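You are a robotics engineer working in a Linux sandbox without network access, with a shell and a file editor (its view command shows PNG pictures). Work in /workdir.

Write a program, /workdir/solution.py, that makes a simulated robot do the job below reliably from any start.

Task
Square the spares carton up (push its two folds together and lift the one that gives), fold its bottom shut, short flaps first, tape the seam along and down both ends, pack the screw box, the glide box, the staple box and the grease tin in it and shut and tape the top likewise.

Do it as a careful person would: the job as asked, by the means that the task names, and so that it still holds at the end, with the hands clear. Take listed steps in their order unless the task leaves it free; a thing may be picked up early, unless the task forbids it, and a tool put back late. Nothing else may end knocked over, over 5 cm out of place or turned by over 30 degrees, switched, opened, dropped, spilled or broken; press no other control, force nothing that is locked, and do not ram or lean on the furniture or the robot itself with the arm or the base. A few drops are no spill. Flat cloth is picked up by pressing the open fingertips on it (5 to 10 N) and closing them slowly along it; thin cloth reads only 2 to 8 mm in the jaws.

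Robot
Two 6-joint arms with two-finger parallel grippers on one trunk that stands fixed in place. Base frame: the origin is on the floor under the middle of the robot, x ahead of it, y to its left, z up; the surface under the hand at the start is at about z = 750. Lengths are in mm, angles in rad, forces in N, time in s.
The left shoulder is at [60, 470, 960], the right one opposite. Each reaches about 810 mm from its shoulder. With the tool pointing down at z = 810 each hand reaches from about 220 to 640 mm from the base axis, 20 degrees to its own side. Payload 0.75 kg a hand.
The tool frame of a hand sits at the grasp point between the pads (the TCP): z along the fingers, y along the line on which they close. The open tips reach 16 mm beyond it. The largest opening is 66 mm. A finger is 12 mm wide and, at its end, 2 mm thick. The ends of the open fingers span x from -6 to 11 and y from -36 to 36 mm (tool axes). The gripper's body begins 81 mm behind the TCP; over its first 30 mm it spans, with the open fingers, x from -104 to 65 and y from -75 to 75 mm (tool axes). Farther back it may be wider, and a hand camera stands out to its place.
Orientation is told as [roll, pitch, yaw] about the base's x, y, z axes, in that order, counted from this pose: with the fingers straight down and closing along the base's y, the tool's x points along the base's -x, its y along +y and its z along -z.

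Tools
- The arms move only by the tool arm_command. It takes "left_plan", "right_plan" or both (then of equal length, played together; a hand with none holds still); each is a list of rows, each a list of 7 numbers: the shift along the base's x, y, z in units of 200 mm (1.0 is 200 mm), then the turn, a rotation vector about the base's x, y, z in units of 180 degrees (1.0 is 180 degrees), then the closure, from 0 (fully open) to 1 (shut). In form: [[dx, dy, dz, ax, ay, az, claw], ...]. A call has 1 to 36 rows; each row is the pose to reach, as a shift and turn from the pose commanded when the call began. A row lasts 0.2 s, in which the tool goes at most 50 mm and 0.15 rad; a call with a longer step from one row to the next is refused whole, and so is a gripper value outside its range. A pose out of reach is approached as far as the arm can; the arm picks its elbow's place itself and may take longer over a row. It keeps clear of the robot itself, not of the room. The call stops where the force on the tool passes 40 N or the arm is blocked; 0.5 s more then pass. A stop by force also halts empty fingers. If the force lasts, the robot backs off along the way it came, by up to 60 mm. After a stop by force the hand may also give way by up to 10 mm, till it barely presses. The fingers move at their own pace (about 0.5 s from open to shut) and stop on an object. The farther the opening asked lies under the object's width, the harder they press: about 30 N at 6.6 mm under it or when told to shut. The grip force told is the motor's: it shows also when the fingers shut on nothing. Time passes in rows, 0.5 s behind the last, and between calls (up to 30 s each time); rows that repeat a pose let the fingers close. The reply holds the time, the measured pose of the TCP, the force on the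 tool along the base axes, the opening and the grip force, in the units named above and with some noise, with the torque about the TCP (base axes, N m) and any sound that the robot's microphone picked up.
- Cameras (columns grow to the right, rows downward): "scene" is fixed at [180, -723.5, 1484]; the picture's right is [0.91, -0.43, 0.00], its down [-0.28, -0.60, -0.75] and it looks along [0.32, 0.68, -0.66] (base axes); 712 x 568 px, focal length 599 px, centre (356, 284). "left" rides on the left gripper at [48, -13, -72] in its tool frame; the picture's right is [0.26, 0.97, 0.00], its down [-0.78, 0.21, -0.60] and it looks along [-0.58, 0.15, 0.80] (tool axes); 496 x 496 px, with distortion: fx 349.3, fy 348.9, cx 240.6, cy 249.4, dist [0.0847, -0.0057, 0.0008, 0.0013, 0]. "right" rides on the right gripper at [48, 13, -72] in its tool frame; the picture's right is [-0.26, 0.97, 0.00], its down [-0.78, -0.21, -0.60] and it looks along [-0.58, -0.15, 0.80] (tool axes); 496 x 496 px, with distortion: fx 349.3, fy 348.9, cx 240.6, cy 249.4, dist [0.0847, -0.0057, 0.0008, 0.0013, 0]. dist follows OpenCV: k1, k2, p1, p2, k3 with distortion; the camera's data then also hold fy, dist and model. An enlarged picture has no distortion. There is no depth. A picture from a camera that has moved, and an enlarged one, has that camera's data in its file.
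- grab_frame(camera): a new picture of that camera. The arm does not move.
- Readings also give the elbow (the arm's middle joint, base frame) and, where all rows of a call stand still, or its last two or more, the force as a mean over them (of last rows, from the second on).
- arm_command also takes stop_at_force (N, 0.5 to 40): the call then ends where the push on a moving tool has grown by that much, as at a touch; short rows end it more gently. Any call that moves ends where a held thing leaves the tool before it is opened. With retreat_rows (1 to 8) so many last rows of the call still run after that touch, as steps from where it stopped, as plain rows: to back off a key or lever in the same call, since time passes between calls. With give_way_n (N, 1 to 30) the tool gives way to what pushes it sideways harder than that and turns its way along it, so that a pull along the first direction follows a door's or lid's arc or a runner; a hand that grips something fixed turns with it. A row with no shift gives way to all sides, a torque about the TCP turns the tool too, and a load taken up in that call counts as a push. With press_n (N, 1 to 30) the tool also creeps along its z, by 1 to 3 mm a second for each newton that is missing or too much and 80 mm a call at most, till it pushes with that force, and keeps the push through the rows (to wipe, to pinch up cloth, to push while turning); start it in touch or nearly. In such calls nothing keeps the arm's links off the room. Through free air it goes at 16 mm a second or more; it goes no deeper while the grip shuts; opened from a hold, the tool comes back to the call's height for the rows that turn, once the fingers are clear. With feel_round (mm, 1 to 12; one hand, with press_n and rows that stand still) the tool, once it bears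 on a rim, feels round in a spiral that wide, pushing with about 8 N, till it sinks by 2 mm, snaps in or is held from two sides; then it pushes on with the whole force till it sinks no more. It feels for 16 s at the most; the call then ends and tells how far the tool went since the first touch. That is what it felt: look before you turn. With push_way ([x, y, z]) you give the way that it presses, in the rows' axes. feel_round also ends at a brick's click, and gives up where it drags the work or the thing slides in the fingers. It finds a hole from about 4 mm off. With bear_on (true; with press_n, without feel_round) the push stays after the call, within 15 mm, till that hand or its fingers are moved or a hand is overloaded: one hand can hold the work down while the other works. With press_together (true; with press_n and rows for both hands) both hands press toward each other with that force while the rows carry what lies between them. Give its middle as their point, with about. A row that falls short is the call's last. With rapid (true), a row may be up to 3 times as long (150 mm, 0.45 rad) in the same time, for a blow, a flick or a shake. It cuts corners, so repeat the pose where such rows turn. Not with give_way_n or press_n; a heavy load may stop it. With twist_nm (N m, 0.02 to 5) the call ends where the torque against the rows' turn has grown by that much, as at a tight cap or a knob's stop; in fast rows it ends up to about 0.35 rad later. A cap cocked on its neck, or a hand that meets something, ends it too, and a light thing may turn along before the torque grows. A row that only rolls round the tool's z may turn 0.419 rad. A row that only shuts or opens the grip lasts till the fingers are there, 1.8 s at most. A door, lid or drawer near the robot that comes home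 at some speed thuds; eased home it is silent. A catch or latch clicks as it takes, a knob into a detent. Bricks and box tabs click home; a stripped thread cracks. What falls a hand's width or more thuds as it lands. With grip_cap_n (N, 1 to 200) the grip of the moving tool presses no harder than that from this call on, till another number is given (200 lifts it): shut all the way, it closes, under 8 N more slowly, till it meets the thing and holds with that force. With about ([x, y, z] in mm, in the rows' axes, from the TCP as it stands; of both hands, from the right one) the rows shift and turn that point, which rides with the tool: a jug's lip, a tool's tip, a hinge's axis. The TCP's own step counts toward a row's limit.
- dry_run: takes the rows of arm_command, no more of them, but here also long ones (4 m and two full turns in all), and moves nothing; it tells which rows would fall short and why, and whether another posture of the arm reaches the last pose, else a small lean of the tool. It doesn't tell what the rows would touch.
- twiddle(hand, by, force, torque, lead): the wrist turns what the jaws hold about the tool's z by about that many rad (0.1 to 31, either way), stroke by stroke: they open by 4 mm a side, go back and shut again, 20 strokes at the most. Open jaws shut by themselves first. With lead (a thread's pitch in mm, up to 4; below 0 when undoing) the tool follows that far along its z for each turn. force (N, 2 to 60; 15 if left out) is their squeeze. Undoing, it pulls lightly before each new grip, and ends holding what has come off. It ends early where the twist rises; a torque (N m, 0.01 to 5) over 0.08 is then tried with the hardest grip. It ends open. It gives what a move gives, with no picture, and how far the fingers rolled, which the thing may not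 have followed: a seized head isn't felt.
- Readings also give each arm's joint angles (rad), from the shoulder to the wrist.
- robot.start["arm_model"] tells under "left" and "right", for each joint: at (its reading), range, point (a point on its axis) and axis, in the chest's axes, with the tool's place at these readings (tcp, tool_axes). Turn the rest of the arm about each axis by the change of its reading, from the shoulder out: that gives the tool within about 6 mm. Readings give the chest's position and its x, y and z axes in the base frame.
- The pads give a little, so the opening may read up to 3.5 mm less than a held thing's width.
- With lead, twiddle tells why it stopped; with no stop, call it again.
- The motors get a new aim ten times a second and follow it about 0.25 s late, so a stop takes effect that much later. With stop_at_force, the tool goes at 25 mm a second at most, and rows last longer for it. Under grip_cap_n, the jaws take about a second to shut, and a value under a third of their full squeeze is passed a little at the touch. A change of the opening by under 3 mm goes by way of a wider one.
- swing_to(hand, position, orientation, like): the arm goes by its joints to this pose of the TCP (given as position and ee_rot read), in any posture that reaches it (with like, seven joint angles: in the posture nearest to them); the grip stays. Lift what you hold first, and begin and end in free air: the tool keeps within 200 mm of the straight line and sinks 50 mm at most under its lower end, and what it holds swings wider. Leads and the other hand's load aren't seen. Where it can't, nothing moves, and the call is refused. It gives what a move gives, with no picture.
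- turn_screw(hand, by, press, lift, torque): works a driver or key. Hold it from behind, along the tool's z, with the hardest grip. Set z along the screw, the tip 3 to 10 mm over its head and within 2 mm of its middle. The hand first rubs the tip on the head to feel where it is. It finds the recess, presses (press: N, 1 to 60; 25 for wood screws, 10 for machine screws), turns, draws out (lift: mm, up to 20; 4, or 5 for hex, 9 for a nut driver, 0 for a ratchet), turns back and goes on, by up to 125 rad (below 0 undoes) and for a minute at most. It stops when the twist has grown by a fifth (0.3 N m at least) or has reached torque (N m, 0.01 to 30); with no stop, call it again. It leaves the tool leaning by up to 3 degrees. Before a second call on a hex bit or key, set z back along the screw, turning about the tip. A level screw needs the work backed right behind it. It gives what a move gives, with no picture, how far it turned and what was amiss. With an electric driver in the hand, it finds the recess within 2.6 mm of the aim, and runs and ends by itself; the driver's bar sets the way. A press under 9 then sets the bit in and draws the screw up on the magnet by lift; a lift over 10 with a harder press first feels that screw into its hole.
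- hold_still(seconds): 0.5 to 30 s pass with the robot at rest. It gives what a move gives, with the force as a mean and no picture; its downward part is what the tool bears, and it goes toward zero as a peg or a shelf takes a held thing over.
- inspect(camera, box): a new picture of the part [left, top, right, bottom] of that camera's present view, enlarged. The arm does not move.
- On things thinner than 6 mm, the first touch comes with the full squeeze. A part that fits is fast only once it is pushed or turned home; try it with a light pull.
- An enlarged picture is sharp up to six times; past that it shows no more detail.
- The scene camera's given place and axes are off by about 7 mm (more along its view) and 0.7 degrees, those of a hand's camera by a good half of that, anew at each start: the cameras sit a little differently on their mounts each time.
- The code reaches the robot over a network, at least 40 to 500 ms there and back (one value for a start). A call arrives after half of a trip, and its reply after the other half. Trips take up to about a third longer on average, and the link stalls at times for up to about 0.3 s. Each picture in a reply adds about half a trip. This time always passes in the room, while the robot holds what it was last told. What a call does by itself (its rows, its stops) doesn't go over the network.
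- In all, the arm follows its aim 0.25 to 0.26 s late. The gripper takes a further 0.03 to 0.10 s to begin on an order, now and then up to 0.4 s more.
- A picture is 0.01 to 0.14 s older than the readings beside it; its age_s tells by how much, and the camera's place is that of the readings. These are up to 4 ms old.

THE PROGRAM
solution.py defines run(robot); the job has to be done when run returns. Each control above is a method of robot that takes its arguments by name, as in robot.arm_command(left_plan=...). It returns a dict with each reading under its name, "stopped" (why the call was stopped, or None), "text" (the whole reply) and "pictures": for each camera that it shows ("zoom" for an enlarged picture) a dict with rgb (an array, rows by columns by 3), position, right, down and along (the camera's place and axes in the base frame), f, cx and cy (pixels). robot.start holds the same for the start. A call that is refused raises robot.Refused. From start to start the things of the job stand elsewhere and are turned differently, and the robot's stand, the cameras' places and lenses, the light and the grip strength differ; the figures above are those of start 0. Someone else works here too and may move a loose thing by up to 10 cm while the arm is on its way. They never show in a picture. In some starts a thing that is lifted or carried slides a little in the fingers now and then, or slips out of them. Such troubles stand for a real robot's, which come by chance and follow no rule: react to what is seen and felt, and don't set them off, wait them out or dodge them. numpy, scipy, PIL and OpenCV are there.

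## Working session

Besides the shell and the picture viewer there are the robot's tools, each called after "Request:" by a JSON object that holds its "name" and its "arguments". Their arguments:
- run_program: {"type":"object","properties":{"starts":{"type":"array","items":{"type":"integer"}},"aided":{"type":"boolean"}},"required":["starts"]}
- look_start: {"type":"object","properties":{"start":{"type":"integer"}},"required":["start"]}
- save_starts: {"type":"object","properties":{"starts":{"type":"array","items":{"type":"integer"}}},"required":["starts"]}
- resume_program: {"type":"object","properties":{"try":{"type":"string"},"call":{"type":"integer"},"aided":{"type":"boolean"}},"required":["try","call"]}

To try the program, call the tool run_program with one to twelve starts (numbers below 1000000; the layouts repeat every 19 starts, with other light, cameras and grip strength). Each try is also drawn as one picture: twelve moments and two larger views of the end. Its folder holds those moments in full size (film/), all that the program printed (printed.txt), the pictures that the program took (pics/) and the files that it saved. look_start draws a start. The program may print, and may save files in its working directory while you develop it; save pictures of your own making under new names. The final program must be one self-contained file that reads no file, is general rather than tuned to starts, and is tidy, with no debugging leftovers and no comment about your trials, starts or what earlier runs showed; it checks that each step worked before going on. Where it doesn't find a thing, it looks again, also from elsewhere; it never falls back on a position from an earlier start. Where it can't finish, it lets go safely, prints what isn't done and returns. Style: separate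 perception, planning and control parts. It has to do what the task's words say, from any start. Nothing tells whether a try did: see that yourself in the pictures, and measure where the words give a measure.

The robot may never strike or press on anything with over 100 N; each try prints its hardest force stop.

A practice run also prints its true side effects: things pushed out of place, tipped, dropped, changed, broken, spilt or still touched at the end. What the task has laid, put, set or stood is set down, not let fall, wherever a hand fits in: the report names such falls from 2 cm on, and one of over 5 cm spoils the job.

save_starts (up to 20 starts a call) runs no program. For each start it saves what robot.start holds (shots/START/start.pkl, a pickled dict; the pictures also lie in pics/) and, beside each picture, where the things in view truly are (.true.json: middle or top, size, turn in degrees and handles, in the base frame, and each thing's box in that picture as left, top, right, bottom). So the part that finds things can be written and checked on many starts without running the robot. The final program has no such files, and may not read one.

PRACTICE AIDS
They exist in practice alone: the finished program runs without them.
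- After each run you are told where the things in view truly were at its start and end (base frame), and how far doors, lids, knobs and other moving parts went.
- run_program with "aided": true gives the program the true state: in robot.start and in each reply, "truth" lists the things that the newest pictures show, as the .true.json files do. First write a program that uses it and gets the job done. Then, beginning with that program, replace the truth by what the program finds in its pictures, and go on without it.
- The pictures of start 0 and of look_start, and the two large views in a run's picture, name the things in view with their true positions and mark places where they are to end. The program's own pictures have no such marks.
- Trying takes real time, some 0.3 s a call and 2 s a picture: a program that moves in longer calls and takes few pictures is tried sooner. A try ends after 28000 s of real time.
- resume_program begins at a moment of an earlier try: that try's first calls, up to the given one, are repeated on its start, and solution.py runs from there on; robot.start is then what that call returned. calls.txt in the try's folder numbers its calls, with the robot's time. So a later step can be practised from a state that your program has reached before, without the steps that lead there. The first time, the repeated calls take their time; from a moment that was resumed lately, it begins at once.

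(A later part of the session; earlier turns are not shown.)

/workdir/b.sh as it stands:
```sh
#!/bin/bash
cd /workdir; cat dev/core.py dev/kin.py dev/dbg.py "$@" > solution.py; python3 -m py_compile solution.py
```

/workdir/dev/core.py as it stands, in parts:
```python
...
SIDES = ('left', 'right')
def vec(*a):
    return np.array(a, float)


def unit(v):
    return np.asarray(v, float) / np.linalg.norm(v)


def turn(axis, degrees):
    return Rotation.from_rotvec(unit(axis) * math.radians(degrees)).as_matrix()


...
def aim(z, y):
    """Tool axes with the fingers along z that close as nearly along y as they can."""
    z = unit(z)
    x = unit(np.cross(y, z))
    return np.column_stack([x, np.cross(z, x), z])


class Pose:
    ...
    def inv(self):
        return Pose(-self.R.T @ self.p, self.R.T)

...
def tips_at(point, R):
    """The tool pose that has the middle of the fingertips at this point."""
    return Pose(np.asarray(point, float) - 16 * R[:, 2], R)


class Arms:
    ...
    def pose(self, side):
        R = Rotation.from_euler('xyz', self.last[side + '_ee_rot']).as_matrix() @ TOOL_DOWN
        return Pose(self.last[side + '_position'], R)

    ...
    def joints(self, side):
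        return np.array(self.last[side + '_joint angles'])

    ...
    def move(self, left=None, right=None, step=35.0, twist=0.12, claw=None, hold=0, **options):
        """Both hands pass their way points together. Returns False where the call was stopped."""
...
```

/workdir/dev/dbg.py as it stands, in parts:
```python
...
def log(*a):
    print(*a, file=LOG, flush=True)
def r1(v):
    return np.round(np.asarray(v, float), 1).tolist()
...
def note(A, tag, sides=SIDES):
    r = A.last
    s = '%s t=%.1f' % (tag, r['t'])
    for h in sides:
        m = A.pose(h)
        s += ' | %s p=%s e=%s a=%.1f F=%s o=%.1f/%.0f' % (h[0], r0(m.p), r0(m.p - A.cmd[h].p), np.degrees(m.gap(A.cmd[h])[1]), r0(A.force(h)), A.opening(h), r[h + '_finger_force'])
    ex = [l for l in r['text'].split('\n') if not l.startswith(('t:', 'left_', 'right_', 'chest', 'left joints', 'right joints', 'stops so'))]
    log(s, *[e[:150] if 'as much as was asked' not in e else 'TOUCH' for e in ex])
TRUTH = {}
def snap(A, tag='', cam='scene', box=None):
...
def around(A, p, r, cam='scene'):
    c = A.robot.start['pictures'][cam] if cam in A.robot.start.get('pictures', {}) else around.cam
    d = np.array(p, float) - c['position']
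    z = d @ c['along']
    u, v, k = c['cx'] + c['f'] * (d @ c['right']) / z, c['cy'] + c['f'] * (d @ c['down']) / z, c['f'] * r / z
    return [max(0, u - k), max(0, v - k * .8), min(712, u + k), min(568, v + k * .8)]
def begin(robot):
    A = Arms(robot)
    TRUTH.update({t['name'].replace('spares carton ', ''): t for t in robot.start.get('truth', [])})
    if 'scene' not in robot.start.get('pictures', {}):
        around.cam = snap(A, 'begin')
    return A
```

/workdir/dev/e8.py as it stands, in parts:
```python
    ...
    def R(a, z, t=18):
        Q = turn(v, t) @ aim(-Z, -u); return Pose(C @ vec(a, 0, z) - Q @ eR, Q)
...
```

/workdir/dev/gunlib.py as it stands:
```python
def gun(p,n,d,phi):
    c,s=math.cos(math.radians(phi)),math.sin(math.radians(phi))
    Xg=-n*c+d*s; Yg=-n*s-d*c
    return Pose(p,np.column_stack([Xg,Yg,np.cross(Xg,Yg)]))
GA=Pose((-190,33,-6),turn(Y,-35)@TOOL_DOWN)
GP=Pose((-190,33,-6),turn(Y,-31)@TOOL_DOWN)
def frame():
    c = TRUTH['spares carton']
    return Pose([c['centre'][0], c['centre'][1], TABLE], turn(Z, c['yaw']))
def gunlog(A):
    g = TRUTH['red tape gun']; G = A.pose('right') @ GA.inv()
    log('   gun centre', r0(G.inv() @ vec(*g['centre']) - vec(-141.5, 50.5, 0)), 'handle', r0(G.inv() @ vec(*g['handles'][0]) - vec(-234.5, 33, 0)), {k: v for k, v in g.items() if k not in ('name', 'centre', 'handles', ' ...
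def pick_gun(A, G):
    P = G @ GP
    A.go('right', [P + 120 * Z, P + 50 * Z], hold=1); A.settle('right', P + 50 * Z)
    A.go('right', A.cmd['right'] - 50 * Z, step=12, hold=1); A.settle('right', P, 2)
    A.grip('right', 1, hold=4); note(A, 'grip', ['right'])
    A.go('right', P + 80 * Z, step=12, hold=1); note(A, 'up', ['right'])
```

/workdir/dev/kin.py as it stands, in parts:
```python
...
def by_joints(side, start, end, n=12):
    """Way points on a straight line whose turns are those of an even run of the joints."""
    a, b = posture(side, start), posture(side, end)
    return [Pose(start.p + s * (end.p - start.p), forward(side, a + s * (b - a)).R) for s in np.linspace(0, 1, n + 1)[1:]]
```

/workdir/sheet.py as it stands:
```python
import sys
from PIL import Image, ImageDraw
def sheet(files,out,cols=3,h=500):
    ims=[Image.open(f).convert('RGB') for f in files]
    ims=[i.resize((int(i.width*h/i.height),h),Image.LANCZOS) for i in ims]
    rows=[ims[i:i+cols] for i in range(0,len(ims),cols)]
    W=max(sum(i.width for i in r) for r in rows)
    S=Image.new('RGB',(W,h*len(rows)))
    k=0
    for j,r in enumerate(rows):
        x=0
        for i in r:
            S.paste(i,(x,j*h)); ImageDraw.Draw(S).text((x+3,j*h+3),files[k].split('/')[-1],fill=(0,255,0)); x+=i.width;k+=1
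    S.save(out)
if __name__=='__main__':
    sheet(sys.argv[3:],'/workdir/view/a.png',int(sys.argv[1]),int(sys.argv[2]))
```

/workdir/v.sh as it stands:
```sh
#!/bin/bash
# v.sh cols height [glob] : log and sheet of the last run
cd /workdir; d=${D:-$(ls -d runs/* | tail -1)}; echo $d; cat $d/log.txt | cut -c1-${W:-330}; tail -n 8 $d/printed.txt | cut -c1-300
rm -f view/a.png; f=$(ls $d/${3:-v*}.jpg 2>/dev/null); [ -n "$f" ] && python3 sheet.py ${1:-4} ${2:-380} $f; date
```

View /workdir/view/a.png

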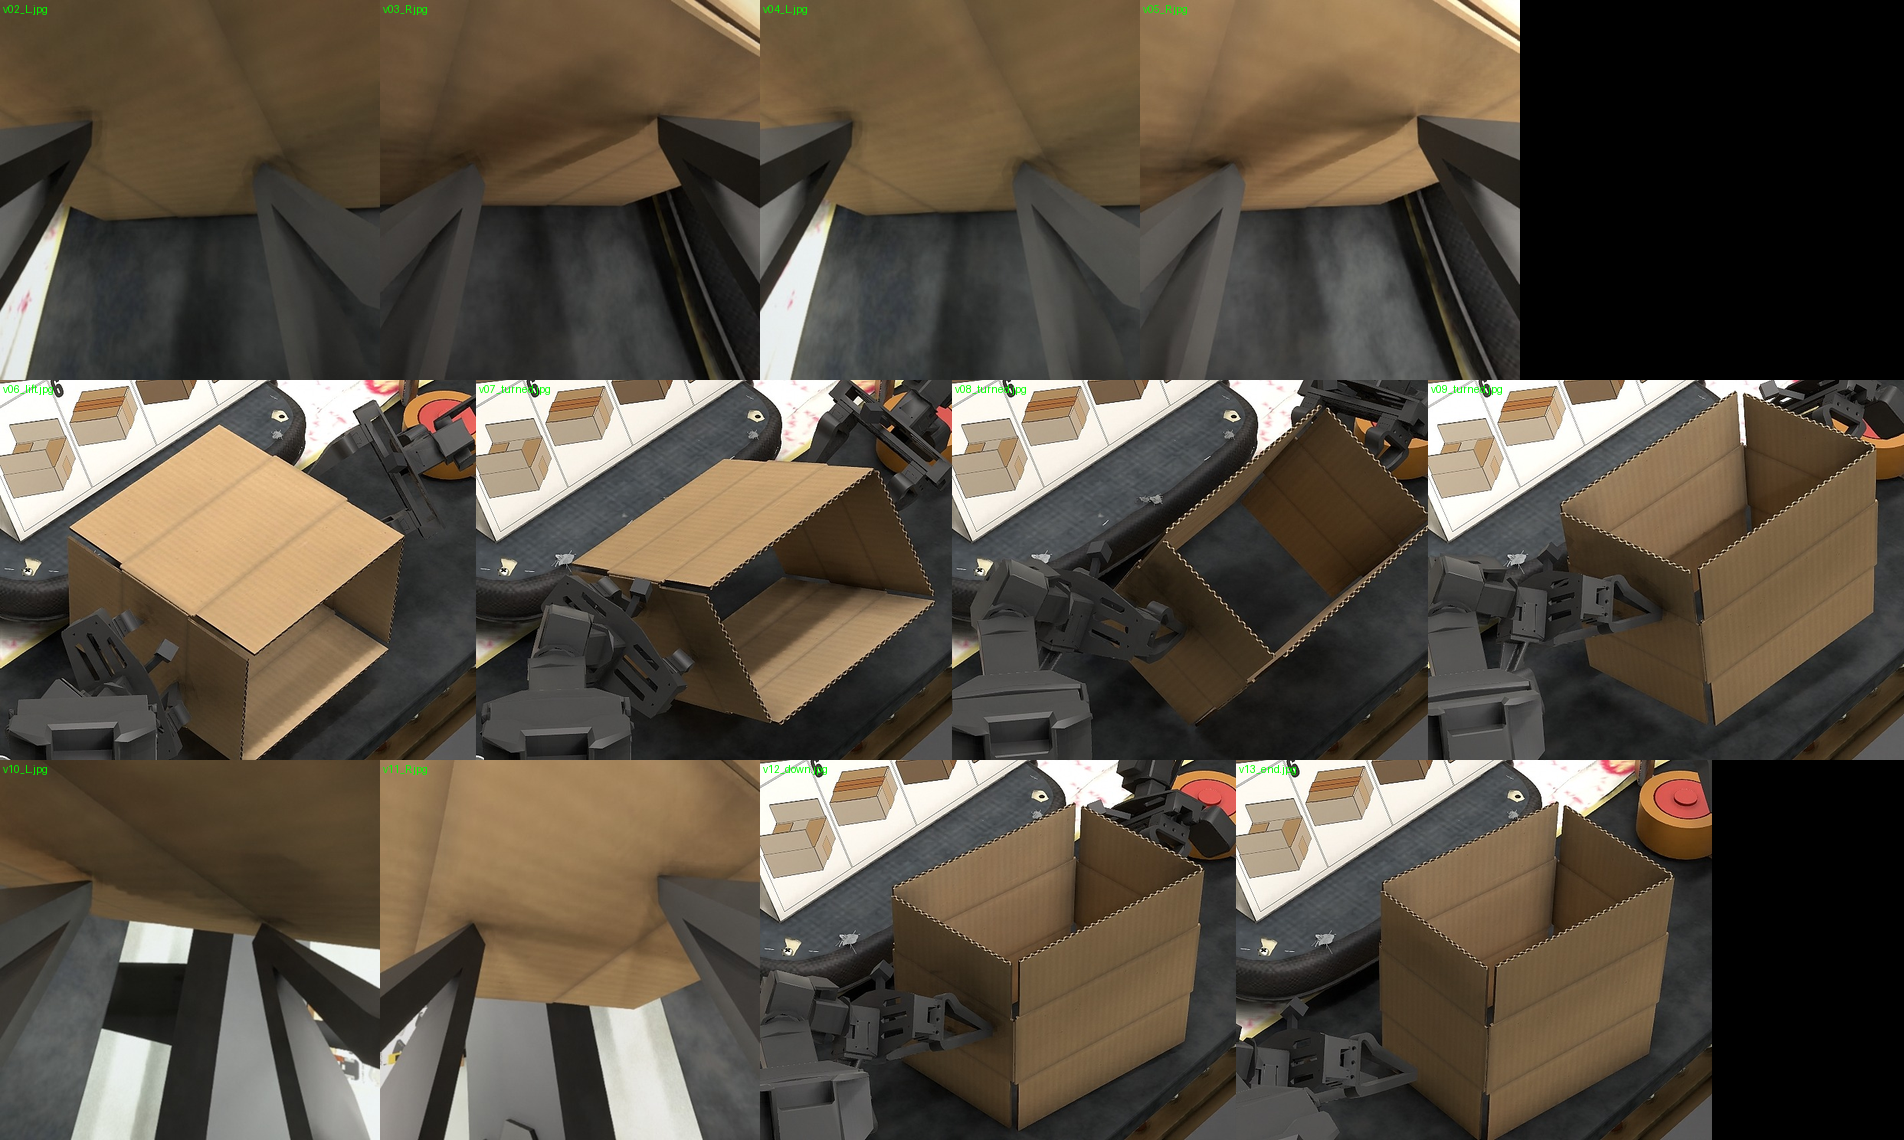

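```bash
cd /workdir
tail -2 runs/027_start16/calls.txt; cat > dev/box.py <<'EOF'
def box_frame():
    """x along the seam to the right, y to the far side, z up; origin at the middle of the walls."""
    c = TRUTH['spares carton']; C = Pose(c['centre'], turn(Z, c['yaw']))
    p = np.mean([TRUTH[n]['centre'] for n in ('spares carton', 'back wall')], 0)
    a = C.R[:, 0] * (-np.sign(C.R[1, 0])); w = vec(*TRUTH['back wall']['centre']) - c['centre']; w[2] = 0; w = unit(w) * np.sign(w[0])
    return Pose(p, np.column_stack([a, w, Z]))
def finger(K, side, at, lean, across=False):
    a, w = K.R[:, 0] * (1 if side == 'left' else -1), K.R[:, 1]
    z = a * math.sin(math.radians(lean)) - Z * math.cos(math.radians(lean))
    return tips_at(K @ vec(*at), aim(z, np.cross(a, Z) * -1 * (1 if side == 'right' else 1) if across else -K.R[:, 0]))
EOF
cat > dev/e10.py <<'EOF'
def run(robot):
    A = begin(robot)
    K = box_frame(); log(r1(K.p), r1(K.R))
    box = around(A, K.p + vec(0, 0, 50), 240)
    F = lambda a, z, lean=18: [finger(K, s, (a * m, 0, z), lean) for s, m in zip(SIDES, (-1, 1))]
    def go(ws, **o):
        A.move([w[0] for w in ws], [w[1] for w in ws], **o)
        log('  ', [r1(K.inv() @ (A.pose(s) @ vec(0, 0, 16))) for s in SIDES])
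    l, r = F(150, 130)
    A.move(by_joints('left', A.cmd['left'], l), by_joints('right', A.cmd['right'], r), claw={'left': 1, 'right': 1})
    go([F(140, 90)], hold=1); snap(A, 'pre', box=box)
    go([F(70, 90)], step=12, hold=1); snap(A, 'in', box=box)
    go([F(70, 2)], step=12, hold=2); snap(A, 'down', box=box)
    go([F(75, 150)], step=20, hold=3); snap(A, 'up', box=box)
    K = box_frame(); log(r1(K.p), r1(K.R))
    G = lambda w, z, a=25: [finger(K, s, (a * m, w * m, z), 42, True) for s, m in zip(SIDES, (-1, 1))]
    l, r = G(105, 175, 45)
    A.move(by_joints('left', A.cmd['left'], l), by_joints('right', A.cmd['right'], r)); note(A, 'pre'); log(r1(A.joints('left')), r1(A.joints('right')), r1(l.R[:, 0]), r1(r.R[:, 0]))
    go([G(100, 100)], hold=1); snap(A, 'pre', box=box)
    go([G(35, 92)], step=12, hold=1); snap(A, 'in', box=box)
    go([G(30, 42)], step=12, hold=2); note(A, 'down'); snap(A, 'down', box=box)
    go([G(40, 140, 50)], step=20, hold=3); snap(A, 'up', box=box)
    A.go('right', A.cmd['right'] + vec(0, -150, 50))
    K = box_frame(); log(r1(K.p), r1(K.R))
    A.go('left', finger(K, 'left', (-30, 0, 130), 45, True), claw={'left': 0}, hold=2)
    A.go('left', finger(K, 'left', (-30, 0, 40), 45, True), step=12, hold=2); note(A, 'hold'); snap(A, 'hold', box=box); log(r1(K.inv() @ (A.pose('left') @ vec(0, 0, 16))))
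    A.go('left', finger(K, 'left', (-30, 0, 25), 45, True), step=12, hold=2); note(A, 'hold'); snap(A, 'hold', box=box); log(r1(K.inv() @ (A.pose('left') @ vec(0, 0, 16))))
    log([(n, TRUTH[n].get('now')) for n in TRUTH if 'flap' in n])
EOF
./b.sh dev/gunlib.py dev/box.py dev/e10.py
```

```text
45 83.8 s arm_command
46 84.2 s inspect
```

Request:
{"name": "resume_program", "arguments": {"try": "027_start16", "call": 46, "aided": true}}

```text
start 16: the program crashed; ended at 84 s after 1 calls; force stops 0; side effects: none; picture: runs/028_start16/film.png
truly, at the start (base frame, mm): spares carton middle [421.0, -57.0, 752.0], turned -90.0 degrees; screw box middle [372.0, 225.0, 771.0], turned 2.0 degrees; spares carton inside top [379.0, -57.0, 828.0], turned -90.0 degrees; glide box middle [460.0, 333.0, 781.0], turned 2.0 degrees; staple box middle [464.0, 231.0, 768.0], turned 2.0 degrees; grease tin middle [368.0, 329.0, 774.0], turned 2.0 degrees; spares carton front bottom flap middle [335.0, -57.0, 752.0], turned to 0.0 degrees (shut 90.0, open 0.0); spares carton left bottom flap middle [338.0, -22.0, 758.0], turned to 0.0 degrees (shut 90.0, open 0.0); spares carton back bottom flap middle [335.0, -207.0, 761.0], turned to 0.0 degrees (shut 90.0, open 0.0); spares carton left wall middle [421.0, -22.0, 758.0], turned to 2.0 degrees (shut 90.0, open 0.0); spares carton back wall middle [421.0, -207.0, 761.0], turned to 178.0 degrees (shut 90.0, open 0.0); spares carton front top flap middle [507.0, -57.0, 752.0], turned to 0.0 degrees (shut 90.0, open 0.0); spares carton left top flap middle [503.0, -22.0, 758.0], turned to 0.0 degrees (shut 90.0, open 0.0); spares carton back top flap middle [508.0, -207.0, 761.0], turned to 0.0 degrees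 (shut 90.0, open 0.0); picking tray middle [416.0, 279.0, 757.0], turned 2.0 degrees; screw middle [636.0, 24.0, 821.0], turned -90.0 degrees
truly, at the end (base frame, mm): spares carton middle [293.0, -113.0, 874.0], turned -89.0 degrees; screw box middle [372.0, 225.0, 771.0], turned 2.0 degrees; spares carton inside top [369.0, -111.0, 916.0], turned -89.0 degrees; glide box middle [460.0, 333.0, 781.0], turned 2.0 degrees; staple box middle [464.0, 231.0, 768.0], turned 2.0 degrees; grease tin middle [368.0, 329.0, 774.0], turned 2.0 degrees; spares carton right bottom flap middle [371.0, -224.0, 956.0], turned to -0.0 degrees (shut 90.0, open 0.0); spares carton left bottom flap middle [368.0, -1.0, 956.0], turned to 0.0 degrees (shut 90.0, open 0.0); spares carton left wall middle [368.0, -1.0, 874.0], turned to 89.2 degrees (shut 90.0, open 0.0); spares carton right wall middle [372.0, -224.0, 874.0], turned to 89.2 degrees (shut 90.0, open 0.0); spares carton left top flap middle [368.0, -1.0, 792.0], turned to 0.0 degrees (shut 90.0, open 0.0); spares carton right top flap middle [371.0, -224.0, 792.0], turned to -0.0 degrees (shut 90.0, open 0.0); picking tray middle [416.0, 279.0, 757.0], turned 2.0 degrees; spares carton front bottom flap middle [293.0, -113.0, 960.0], turned to 0.1 degrees (shut 90.0, open 0.0); spares carton back bottom flap middle [446.0, -112.0, 960.0], turned to 0.0 degrees (shut 90.0, open 0.0); red tape gun middle [459.0, -530.0, 779.0], turned 0.0 degrees
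truly, parts that move: spares carton front bottom flap turns from 90 (shut) to 0 (open) degrees: 0 at the start, 0 to 0.1 on the way, 0.1 at the end; spares carton left bottom flap turns from 90 (shut) to 0 (open) degrees: 0 at the start, 0 to 0 on the way, 0 at the end; spares carton back bottom flap turns from 90 (shut) to 0 (open) degrees: 0 at the start, 0 to 0 on the way, 0 at the end; spares carton left wall turns from 90 (shut) to 0 (open) degrees: 2 at the start, 2 to 93.3 on the way, 89.2 at the end; spares carton back wall turns from 90 (shut) to 0 (open) degrees: 178 at the start, 86.7 to 178 on the way, 90.8 at the end; spares carton front top flap turns from 90 (shut) to 0 (open) degrees: 0 at the start, 0 to 0 on the way, 0 at the end; spares carton left top flap turns from 90 (shut) to 0 (open) degrees: 0 at the start, 0 to 0 on the way, 0 at the end; spares carton back top flap turns from 90 (shut) to 0 (open) degrees: 0 at the start, 0 to 0.3 on the way, 0.3 at the end
Traceback (most recent call last):
  File "solution.py", line 269, in run
    K = box_frame(); log(r1(K.p), r1(K.R))
  File "solution.py", line 260, in box_frame
    p = np.mean([TRUTH[n]['centre'] for n in ('spares carton', 'back wall')], 0)
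                 ~~~~~^^^
KeyError: 'back wall'
```

```bash
cd /workdir && W=200 ./v.sh 4 380 'v[01]*_[^b]*'
```

```text
runs/028_start16
  snap 1 begin bbf=0 fbf=0.1 lbf=0 ltf=0 lw=89.2 rbf=-0 rtf=-0 rw=89.2 | ton 293,-113,874 y-89 t90 | gun 459,-530,779 y0 t0
  File "solution.py", line 269, in run
    K = box_frame(); log(r1(K.p), r1(K.R))
  File "solution.py", line 260, in box_frame
    p = np.mean([TRUTH[n]['centre'] for n in ('spares carton', 'back wall')], 0)
                 ~~~~~^^^
KeyError: 'back wall'
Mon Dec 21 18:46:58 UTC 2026
```

View /workdir/view/a.png

```text
The path /workdir/view/a.png does not exist. Please provide a valid path.
```

```bash
cd /workdir && python3 - <<'EOF'
s=open('dev/box.py').read()
a=s.index("    c = TRUTH"); b=s.index("def finger")
s=s[:a]+"""    c = TRUTH['spares carton']; a = turn(Z, c['yaw']) @ X
    w = turn(Z, c['yaw'] + TRUTH['left wall']['now'] * (1 if c['centre'][0] < TRUTH['left wall']['centre'][0] else -1)) @ X
    p = vec(*c['centre']) + 76.75 * w
    return Pose(p, np.column_stack([a * -np.sign(a[1]), w * np.sign(w[0]), Z]))
"""+s[b:]
open('dev/box.py','w').write(s)
EOF
./b.sh dev/gunlib.py dev/box.py dev/e10.py
```

```text
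(no output)
```

Request:
{"name": "resume_program", "arguments": {"try": "027_start16", "call": 46, "aided": true}}

```text
start 16: the program ran to its end; ended at 128 s after 25 calls; force stops 0; side effects: carton front bottom is still touched; picture: runs/029_start16/film.png
truly, at the start (base frame, mm): spares carton middle [421.0, -57.0, 752.0], turned -90.0 degrees; screw box middle [372.0, 225.0, 771.0], turned 2.0 degrees; spares carton inside top [379.0, -57.0, 828.0], turned -90.0 degrees; glide box middle [460.0, 333.0, 781.0], turned 2.0 degrees; staple box middle [464.0, 231.0, 768.0], turned 2.0 degrees; grease tin middle [368.0, 329.0, 774.0], turned 2.0 degrees; spares carton front bottom flap middle [335.0, -57.0, 752.0], turned to 0.0 degrees (shut 90.0, open 0.0); spares carton left bottom flap middle [338.0, -22.0, 758.0], turned to 0.0 degrees (shut 90.0, open 0.0); spares carton back bottom flap middle [335.0, -207.0, 761.0], turned to 0.0 degrees (shut 90.0, open 0.0); spares carton left wall middle [421.0, -22.0, 758.0], turned to 2.0 degrees (shut 90.0, open 0.0); spares carton back wall middle [421.0, -207.0, 761.0], turned to 178.0 degrees (shut 90.0, open 0.0); spares carton front top flap middle [507.0, -57.0, 752.0], turned to 0.0 degrees (shut 90.0, open 0.0); spares carton left top flap middle [503.0, -22.0, 758.0], turned to 0.0 degrees (shut 90.0, open 0.0); spares carton back top flap middle [508.0, -207.0, 761.0], turned to 0.0 degrees (shut 90.0, open 0.0); picking tray middle [416.0, 279.0, 757.0], turned 2.0 degrees; screw middle [636.0, 24.0, 821.0], turned -90.0 degrees
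truly, at the end (base frame, mm): spares carton middle [395.0, -101.0, 874.0], turned -161.0 degrees; screw box middle [372.0, 225.0, 771.0], turned 2.0 degrees; glide box middle [460.0, 333.0, 781.0], turned 2.0 degrees; staple box middle [464.0, 231.0, 768.0], turned 2.0 degrees; grease tin middle [368.0, 329.0, 774.0], turned 2.0 degrees; spares carton front bottom flap middle [395.0, -102.0, 960.0], turned to 1.6 degrees (shut 90.0, open 0.0); spares carton back bottom flap middle [446.0, -246.0, 960.0], turned to 0.7 degrees (shut 90.0, open 0.0); spares carton right bottom flap middle [349.0, -198.0, 931.0], turned to 69.9 degrees (shut 90.0, open 0.0); spares carton left bottom flap middle [492.0, -150.0, 930.0], turned to 72.6 degrees (shut 90.0, open 0.0); spares carton right wall middle [315.0, -210.0, 874.0], turned to 90.7 degrees (shut 90.0, open 0.0); spares carton left wall middle [527.0, -137.0, 874.0], turned to 90.7 degrees (shut 90.0, open 0.0); spares carton back wall middle [447.0, -246.0, 874.0], turned to 89.3 degrees (shut 90.0, open 0.0); spares carton front top flap middle [395.0, -101.0, 788.0], turned to 0.4 degrees (shut 90.0, open 0.0); spares carton right top flap middle [315.0, -210.0, 792.0], turned to -0.0 degrees (shut 90.0, open 0.0); spares carton left top flap middle [527.0, -137.0, 792.0], turned to 0.0 degrees (shut 90.0, open 0.0); spares carton back top flap middle [446.0, -245.0, 788.0], turned to 2.1 degrees (shut 90.0, open 0.0)
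truly, parts that move: spares carton front bottom flap turns from 90 (shut) to 0 (open) degrees: 0 at the start, -1.5 to 8.3 on the way, 1.6 at the end; spares carton left bottom flap turns from 90 (shut) to 0 (open) degrees: 0 at the start, 0 to 133.7 on the way, 72.6 at the end; spares carton back bottom flap turns from 90 (shut) to 0 (open) degrees: 0 at the start, 0 to 9.2 on the way, 0.7 at the end; spares carton left wall turns from 90 (shut) to 0 (open) degrees: 2 at the start, 2 to 91.7 on the way, 90.7 at the end; spares carton back wall turns from 90 (shut) to 0 (open) degrees: 178 at the start, 88.3 to 178 on the way, 89.3 at the end; spares carton front top flap turns from 90 (shut) to 0 (open) degrees: 0 at the start, -3 to 4.1 on the way, 0.4 at the end; spares carton left top flap turns from 90 (shut) to 0 (open) degrees: 0 at the start, 0 to 0 on the way, 0 at the end; spares carton back top flap turns from 90 (shut) to 0 (open) degrees: 0 at the start, -0.7 to 2.2 on the way, 2.1 at the end
```

```bash
cd /workdir && W=200 ./v.sh 4 380 'v[01]*_[^b]*'
```

```text
runs/029_start16
  snap 1 begin bbf=0 fbf=0.1 lbf=0 ltf=0 lw=89.2 rbf=-0 rtf=-0 rw=89.2 | ton 293,-113,874 y-89 t90 | gun 459,-530,779 y0 t0
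[369.7, -112.7, 874.0] [[0.0, 1.0, 0.0], [-1.0, 0.0, 0.0], [0.0, 0.0, 1.0]]
   [[-143.1, -1.7, 96.5], [142.9, 1.3, 96.6]]
  snap 2 pre bbf=0 bw=90.8 fbf=0.1 ftf=0.5 lbf=0 ltf=0 lw=89.2 rbf=-0 rtf=-0 rw=89.2 | ton 293,-113,874 y-89 t90
   [[-82.7, 11.1, 94.0], [86.1, 4.1, 89.2]]
  snap 3 in bbf=0 bw=88.3 fbf=0.1 ftf=1 lbf=30.9 ltf=0 lw=91.7 rbf=35.1 rtf=-0 rw=91.7 | ton 304,-119,874 y-91 t90
   [[-69.1, -1.8, 15.6], [68.6, 1.5, 14.3]]
  snap 4 down bbf=0.2 bw=89.4 fbf=-1.5 ftf=4.1 lbf=133.7 ltf=0 lw=90.6 rbf=127.5 rtf=-0 rw=90.6 | ton 301,-117,874 y-90 t90
   [[-75.6, -1.6, 150.9], [74.3, -0.9, 141.6]]
  snap 5 up bbf=0.7 bw=90.8 fbf=-1.5 ftf=2.1 lbf=73.4 ltf=0 lw=89.2 rbf=70.1 rtf=-0 rw=89.2 | ton 300,-115,874 y-90 t90
[376.7, -116.1, 874.0] [[0.0, 1.0, 0.0], [-1.0, -0.0, 0.0], [0.0, 0.0, 1.0]]
pre t=108.4 | l p=275,-58,1051 e=3,0,-9 a=3.0 F=8,-13,2 o=0.0/26 | r p=480,-176,1059 e=-2,-2,-2 a=1.7 F=-12,-5,-4 o=0.0/26
[1.1, 0.3, 0.0, 1.3, 0.4, 0.9, -0.7] [0.4, 0.3, 0.0, 1.3, 0.7, 1.3, -1.3] [-0.0, 0.7, -0.7] [0.0, -0.7, -0.7]
   [[-31.9, -99.0, 105.8], [29.7, 101.8, 103.6]]
  snap 6 pre bbf=0.7 btf=-0.7 bw=90.8 fbf=-1.4 ftf=2.1 lbf=73.4 ltf=0 lw=89.2 rbf=70 rw=89.2 | ton 300,-115,874 y-90 t90
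   [[-18.6, -67.7, 99.5], [61.3, 69.0, 88.9]]
  snap 7 in bbf=8.9 btf=0 bw=89.9 fbf=7.8 ftf=-0.9 lbf=73.5 lw=90.1 rbf=70.5 rtf=-0 rw=90.1 | ton 302,-115,874 y-111 t90
   [[-7.6, -69.6, 84.5], [61.1, 79.8, 74.5]]
down t=116.3 | l p=308,-97,970 e=-39,-17,42 a=6.7 F=-17,16,24 o=0.0/25 | r p=454,-188,960 e=47,-36,32 a=9.3 F=21,-8,25 o=0.0/26
  snap 8 down bbf=9.2 btf=2.2 bw=89.9 fbf=8.3 ftf=-3 lbf=73.6 lw=90.1 rbf=71.1 rtf=-0 rw=90.1 | ton 305,-116,874 y-111 t90
   [[-51.3, -46.1, 123.3], [60.6, 43.5, 129.2]]
  snap 9 up bbf=5.9 btf=0.1 bw=90.8 fbf=5.6 ftf=0.6 lbf=72.6 ltf=0 lw=89.2 rbf=70.6 rw=89.2 | ton 328,-63,875 y-141 t90
[375.5, -123.3, 875.0] [[-0.8, 0.6, 0.0], [-0.6, -0.8, 0.0], [0.0, 0.0, 1.0]]
hold t=125.5 | l p=374,-74,1019 e=0,0,0 a=0.0 F=-4,6,0 o=65.7/0 | r p=417,-329,1071 e=0,-1,-5 a=2.0 F=2,0,-4 o=0.0/26 left hand out of reach, approached as far as the arm can: row 1 (row 1: the arm is
  snap 10 hold bbf=0.7 bw=89.3 fbf=1.5 ftf=0.4 lbf=72.6 ltf=0 lw=90.7 rbf=69.9 rtf=-0 rw=90.7 | ton 395,-101,874 y-161 t90
[-19.6, -35.3, 132.4]
hold t=127.4 | l p=374,-74,1019 e=0,0,0 a=0.0 F=2,-3,4 o=65.6/0 | r p=417,-329,1071 e=0,-1,-5 a=1.9 F=2,0,-5 o=0.0/26 left hand out of reach, approached as far as the arm can: row 1 (row 1: the arm is
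  snap 11 hold bbf=0.7 bw=89.3 fbf=1.6 ftf=0.4 lbf=72.6 ltf=0 lw=90.7 rbf=69.9 rtf=-0 rw=90.7 | ton 395,-101,874 y-161 t90
[-19.7, -35.3, 131.8]
[('right bottom flap', 69.9), ('left bottom flap', 72.6), ('left top flap', 0.0), ('right top flap', -0.0), ('front bottom flap', 1.6), ('back bottom flap', 0.7), ('front top flap', 0.4), ('back top f
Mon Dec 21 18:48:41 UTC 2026
```

View /workdir/view/a.png

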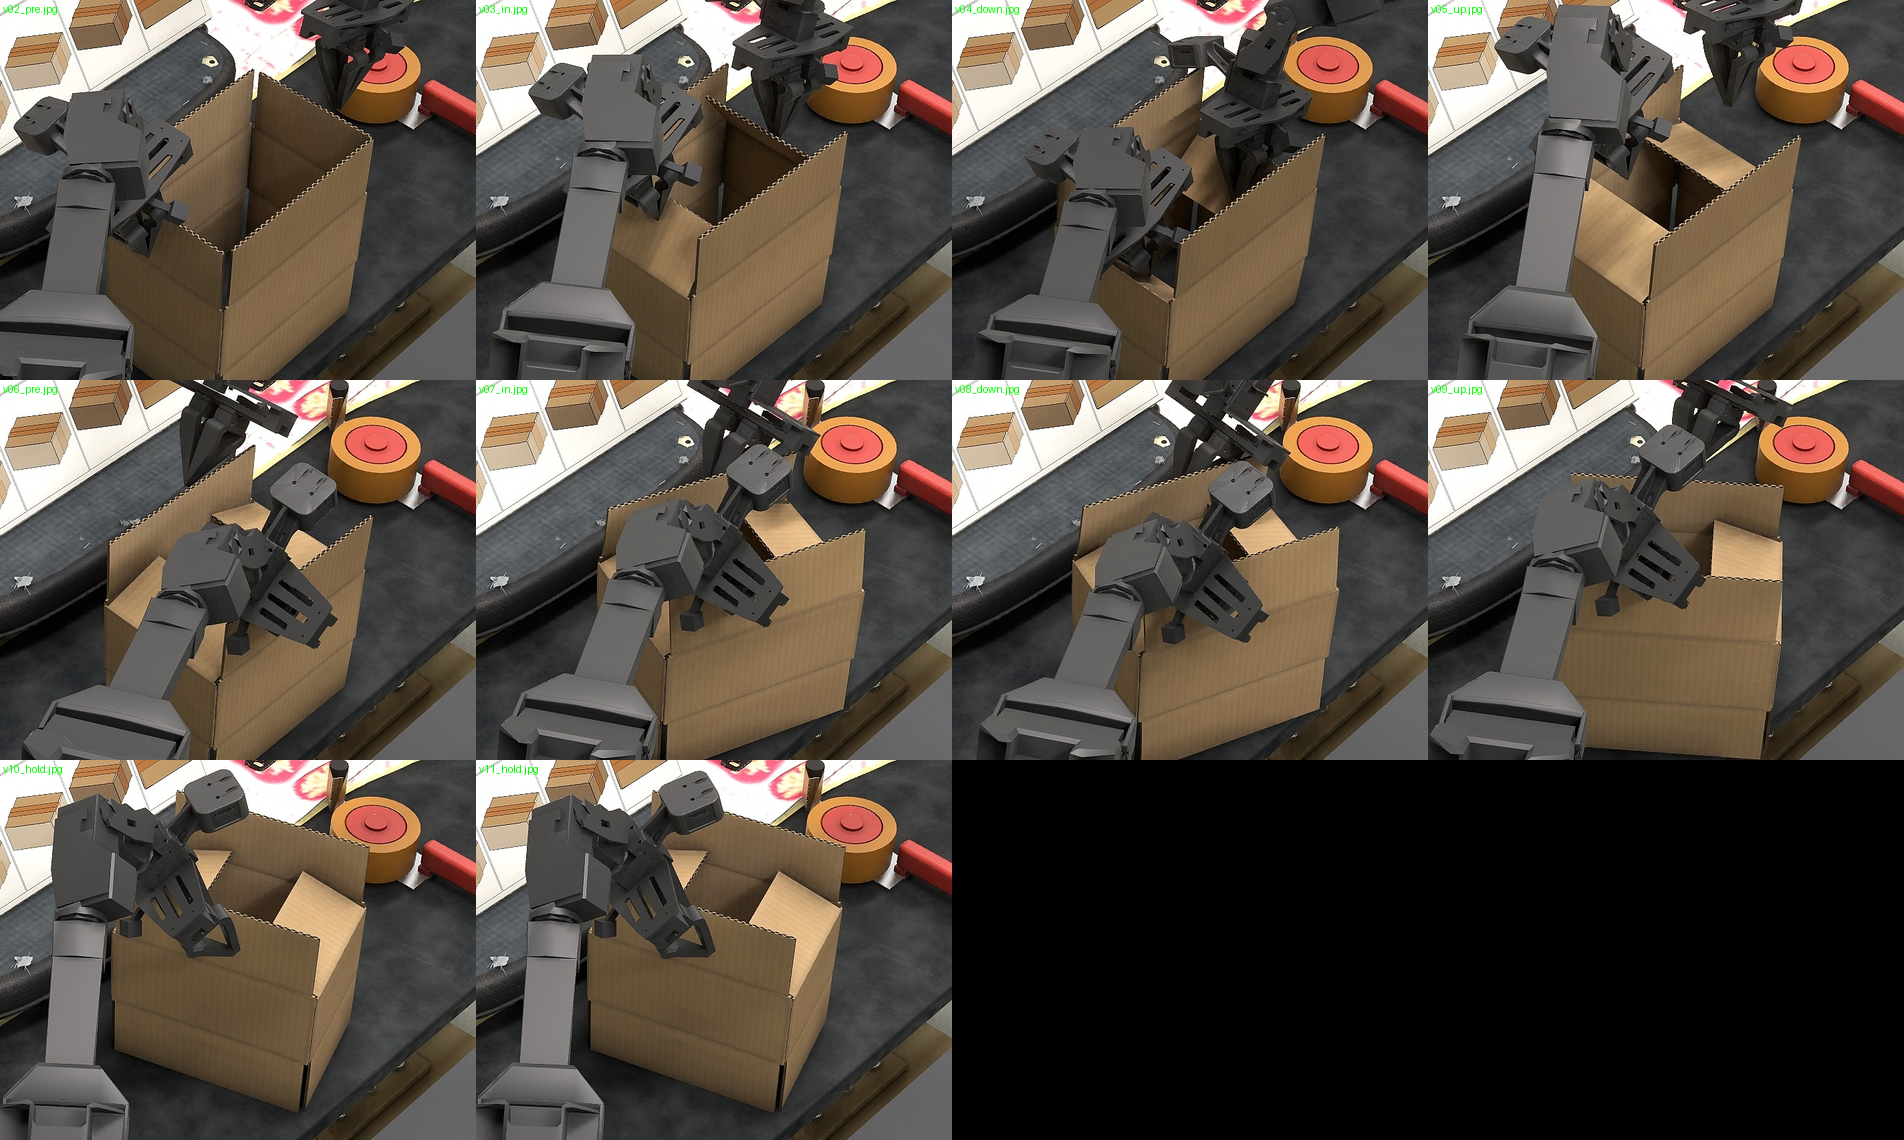

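```bash
cd /workdir
sed -n 47,60p runs/029_start16/calls.txt; sed -i "s/np.cross(a, Z) \* -1 \* (1 if side == 'right' else 1) if across/np.cross(a, Z) if across/" dev/box.py; cat > dev/e10.py <<'EOF'
def run(robot):
    A = begin(robot); A.claw = {'left': 1, 'right': 1}
    K = box_frame(); log(r1(K.p), r1(K.R))
    box = around(A, K.p + vec(0, 0, 50), 240)
    def go(ws, **o):
        A.move([w[0] for w in ws], [w[1] for w in ws], **o)
        log('  ', [r1(K.inv() @ (A.pose(s) @ vec(0, 0, 16))) for s in SIDES])
    G = lambda w, z, a=4: [finger(K, s, (a * m, w * m, z), 48, True) for s, m in zip(SIDES, (-1, 1))]
    l, r = G(105, 175, 45)
    A.move(by_joints('left', A.cmd['left'], l), by_joints('right', A.cmd['right'], r)); note(A, 'pre'); log(r1(A.joints('left')), r1(A.joints('right')), r1(l.R[:, 0]), r1(r.R[:, 0]))
    go([G(100, 100)], hold=1); snap(A, 'pre', box=box)
    for w, z in ((65, 100), (50, 98), (35, 92), (30, 65), (30, 40)):
        go([G(w, z)], step=8, hold=1); note(A, 'in'); snap(A, 'in', box=box)
    go([G(40, 140, 50)], step=20, hold=3); snap(A, 'up', box=box)
    A.go('right', A.cmd['right'] + vec(0, -150, 50))
    K = box_frame(); log(r1(K.p), r1(K.R))
    if TRUTH['front bottom flap']['now'] < 30: return
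    A.go('left', finger(K, 'left', (-30, 0, 130), 45, True), claw={'left': 0}, hold=2)
    A.go('left', finger(K, 'left', (-30, 0, 40), 45, True), step=12, hold=2); note(A, 'hold'); snap(A, 'hold', box=box); log(r1(K.inv() @ (A.pose('left') @ vec(0, 0, 16))))
    A.go('left', finger(K, 'left', (-30, 0, 25), 45, True), step=12, hold=2); note(A, 'hold'); snap(A, 'hold', box=box); log(r1(K.inv() @ (A.pose('left') @ vec(0, 0, 16))))
EOF
./b.sh dev/gunlib.py dev/box.py dev/e10.py
```

```text
47 83.6 s grab_frame
48 89.7 s arm_command
49 91.2 s arm_command
50 91.7 s inspect
51 94.3 s arm_command
52 94.7 s inspect
53 97.9 s arm_command
54 98.4 s inspect
55 101.8 s arm_command
56 102.2 s inspect
57 108.4 s arm_command
58 110.2 s arm_command
59 110.6 s inspect
60 113.2 s arm_command
```

Request:
{"name": "resume_program", "arguments": {"try": "029_start16", "call": 56, "aided": true}}

```text
start 16: the program ran to its end; ended at 129 s after 17 calls; force stops 0; side effects: none; picture: runs/030_start16/film.png
truly, at the start (base frame, mm): spares carton middle [421.0, -57.0, 752.0], turned -90.0 degrees; screw box middle [372.0, 225.0, 771.0], turned 2.0 degrees; spares carton inside top [379.0, -57.0, 828.0], turned -90.0 degrees; glide box middle [460.0, 333.0, 781.0], turned 2.0 degrees; staple box middle [464.0, 231.0, 768.0], turned 2.0 degrees; grease tin middle [368.0, 329.0, 774.0], turned 2.0 degrees; spares carton front bottom flap middle [335.0, -57.0, 752.0], turned to 0.0 degrees (shut 90.0, open 0.0); spares carton left bottom flap middle [338.0, -22.0, 758.0], turned to 0.0 degrees (shut 90.0, open 0.0); spares carton back bottom flap middle [335.0, -207.0, 761.0], turned to 0.0 degrees (shut 90.0, open 0.0); spares carton left wall middle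 [421.0, -22.0, 758.0], turned to 2.0 degrees (shut 90.0, open 0.0); spares carton back wall middle [421.0, -207.0, 761.0], turned to 178.0 degrees (shut 90.0, open 0.0); spares carton front top flap middle [507.0, -57.0, 752.0], turned to 0.0 degrees (shut 90.0, open 0.0); spares carton left top flap middle [503.0, -22.0, 758.0], turned to 0.0 degrees (shut 90.0, open 0.0); spares carton back top flap middle [508.0, -207.0, 761.0], turned to 0.0 degrees (shut 90.0, open 0.0); picking tray middle [416.0, 279.0, 757.0], turned 2.0 degrees; screw middle [636.0, 24.0, 821.0], turned -90.0 degrees
truly, at the end (base frame, mm): spares carton middle [345.0, -63.0, 874.0], turned -136.0 degrees; screw box middle [372.0, 225.0, 771.0], turned 2.0 degrees; spares carton inside top [398.0, -119.0, 916.0], turned -136.0 degrees; glide box middle [460.0, 333.0, 781.0], turned 2.0 degrees; staple box middle [464.0, 231.0, 768.0], turned 2.0 degrees; grease tin middle [368.0, 329.0, 774.0], turned 2.0 degrees; spares carton front bottom flap middle [345.0, -64.0, 960.0], turned to 1.0 degrees (shut 90.0, open 0.0); spares carton left bottom flap middle [450.0, -68.0, 929.0], turned to 73.2 degrees (shut 90.0, open 0.0); spares carton right bottom flap middle [342.0, -173.0, 932.0], turned to 69.2 degrees (shut 90.0, open 0.0); spares carton back bottom flap middle [448.0, -177.0, 960.0], turned to 0.3 degrees (shut 90.0, open 0.0); spares carton left wall middle [477.0, -43.0, 874.0], turned to 88.5 degrees (shut 90.0, open 0.0); spares carton right wall middle [315.0, -197.0, 874.0], turned to 88.5 degrees (shut 90.0, open 0.0); spares carton back wall middle [448.0, -177.0, 874.0], turned to 91.5 degrees (shut 90.0, open 0.0); spares carton front top flap middle [345.0, -63.0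, 788.0], turned to 0.3 degrees (shut 90.0, open 0.0); spares carton left top flap middle [477.0, -43.0, 792.0], turned to -0.0 degrees (shut 90.0, open 0.0); spares carton right top flap middle [315.0, -197.0, 792.0], turned to 0.0 degrees (shut 90.0, open 0.0)
truly, parts that move: spares carton front bottom flap turns from 90 (shut) to 0 (open) degrees: 0 at the start, -1.8 to 8 on the way, 1 at the end; spares carton left bottom flap turns from 90 (shut) to 0 (open) degrees: 0 at the start, 0 to 135.2 on the way, 73.2 at the end; spares carton back bottom flap turns from 90 (shut) to 0 (open) degrees: 0 at the start, 0 to 9.2 on the way, 0.3 at the end; spares carton left wall turns from 90 (shut) to 0 (open) degrees: 2 at the start, 2 to 91.9 on the way, 88.5 at the end; spares carton back wall turns from 90 (shut) to 0 (open) degrees: 178 at the start, 88.1 to 178 on the way, 91.5 at the end; spares carton front top flap turns from 90 (shut) to 0 (open) degrees: 0 at the start, 0 to 4.1 on the way, 0.3 at the end; spares carton left top flap turns from 90 (shut) to 0 (open) degrees: 0 at the start, 0 to 0 on the way, -0 at the end; spares carton back top flap turns from 90 (shut) to 0 (open) degrees: 0 at the start, -0.7 to 1.9 on the way, 0.1 at the end
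```

```bash
cd /workdir && W=200 ./v.sh 5 300 'v[01]*_[^b]*'
```

```text
runs/030_start16
  snap 1 begin bbf=0.6 bw=90.9 fbf=-1.5 ftf=2.1 lbf=73.7 ltf=0 lw=89.1 rbf=69.2 rtf=-0 rw=89.1 | ton 301,-116,874 y-90 t90
[377.7, -117.2, 874.0] [[0.0, 1.0, 0.0], [-1.0, -0.0, 0.0], [0.0, 0.0, 1.0]]
pre t=108.6 | l p=275,-59,1050 e=2,0,-10 a=2.7 F=8,-12,2 o=0.0/26 | r p=482,-179,1066 e=-1,-3,7 a=2.8 F=-10,-4,-4 o=0.0/26
[1.1, 0.3, 0.0, 1.4, 0.5, 0.8, 2.4] [0.3, 0.3, 0.0, 1.3, 0.8, 1.3, 1.8] [0.0, -0.7, 0.7] [-0.0, 0.7, 0.7]
   [[-12.3, -100.1, 98.2], [9.1, 103.2, 110.6]]
  snap 2 pre bbf=0.6 btf=-0.2 bw=90.9 fbf=-0.4 ftf=1.5 lbf=73.6 ltf=0 lw=89.1 rbf=69.1 rw=89.1 | ton 301,-116,874 y-90 t90
   [[-3.9, -80.1, 98.3], [21.0, 79.7, 100.8]]
in t=113.2 | l p=298,-102,983 e=-15,-1,-1 a=1.8 F=-10,14,0 o=0.0/25 | r p=457,-150,986 e=14,-15,1 a=3.7 F=17,2,0 o=0.0/25
  snap 3 in bbf=8.4 btf=-0.1 bw=89.7 fbf=6.6 ftf=1 lbf=73.7 ltf=0 lw=90.3 rbf=69.3 rw=90.3 | ton 303,-106,874 y-103 t90
   [[0.3, -77.0, 98.3], [31.6, 76.3, 101.5]]
in t=115.5 | l p=301,-106,983 e=-27,-5,1 a=2.4 F=-15,19,2 o=0.0/26 | r p=453,-160,987 e=25,-26,4 a=5.0 F=19,-1,2 o=0.0/26
  snap 4 in bbf=8.6 btf=-0 bw=89.8 fbf=7 ftf=0.6 lbf=73.8 lw=90.2 rbf=69.4 rtf=-0 rw=90.2 | ton 304,-107,874 y-107 t90
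   [[7.1, -76.4, 99.9], [42.0, 75.1, 103.6]]
in t=117.9 | l p=302,-113,985 e=-41,-12,8 a=3.7 F=-18,22,6 o=0.0/26 | r p=450,-170,989 e=38,-37,12 a=6.8 F=25,-4,7 o=0.0/26
  snap 5 in bbf=8.8 btf=-0.1 bw=89.8 fbf=7.3 ftf=2.2 lbf=73.8 lw=90.2 rbf=69.8 rtf=-0 rw=90.2 | ton 306,-110,876 y-110 t90
   [[13.9, -75.4, 94.3], [40.4, 81.4, 104.6]]
in t=120.5 | l p=303,-119,979 e=-45,-18,29 a=4.2 F=-16,14,19 o=0.0/26 | r p=456,-169,989 e=48,-36,39 a=9.1 F=28,-4,24 o=0.0/26
  snap 6 in bbf=9.1 btf=1.9 bw=89.8 fbf=7.6 ftf=0.1 lbf=74 lw=90.2 rbf=70.3 rtf=-0 rw=90.2 | ton 309,-109,874 y-110 t90
   [[20.2, -82.2, 79.8], [41.4, 83.1, 84.8]]
in t=123.2 | l p=296,-125,964 e=-52,-24,39 a=6.9 F=-16,12,24 o=0.0/25 | r p=458,-170,969 e=50,-37,45 a=9.8 F=23,-7,26 o=0.0/26
  snap 7 in bbf=9.2 btf=0.5 bw=89.9 fbf=8 ftf=2 lbf=74.1 lw=90.1 rbf=70.8 rtf=-0 rw=90.1 | ton 307,-108,874 y-110 t90
   [[-53.3, -40.8, 125.7], [54.4, 41.8, 138.4]]
  snap 8 up bbf=0.3 btf=0.1 bw=91.5 fbf=1 ftf=0.3 lbf=73.2 lw=88.5 rbf=69.2 rtf=0 rw=88.5 | ton 345,-63,874 y-136 t90
[396.9, -119.6, 874.0] [[-0.7, 0.7, 0.0], [-0.7, -0.7, 0.0], [0.0, 0.0, 1.0]]
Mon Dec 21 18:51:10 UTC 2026
```

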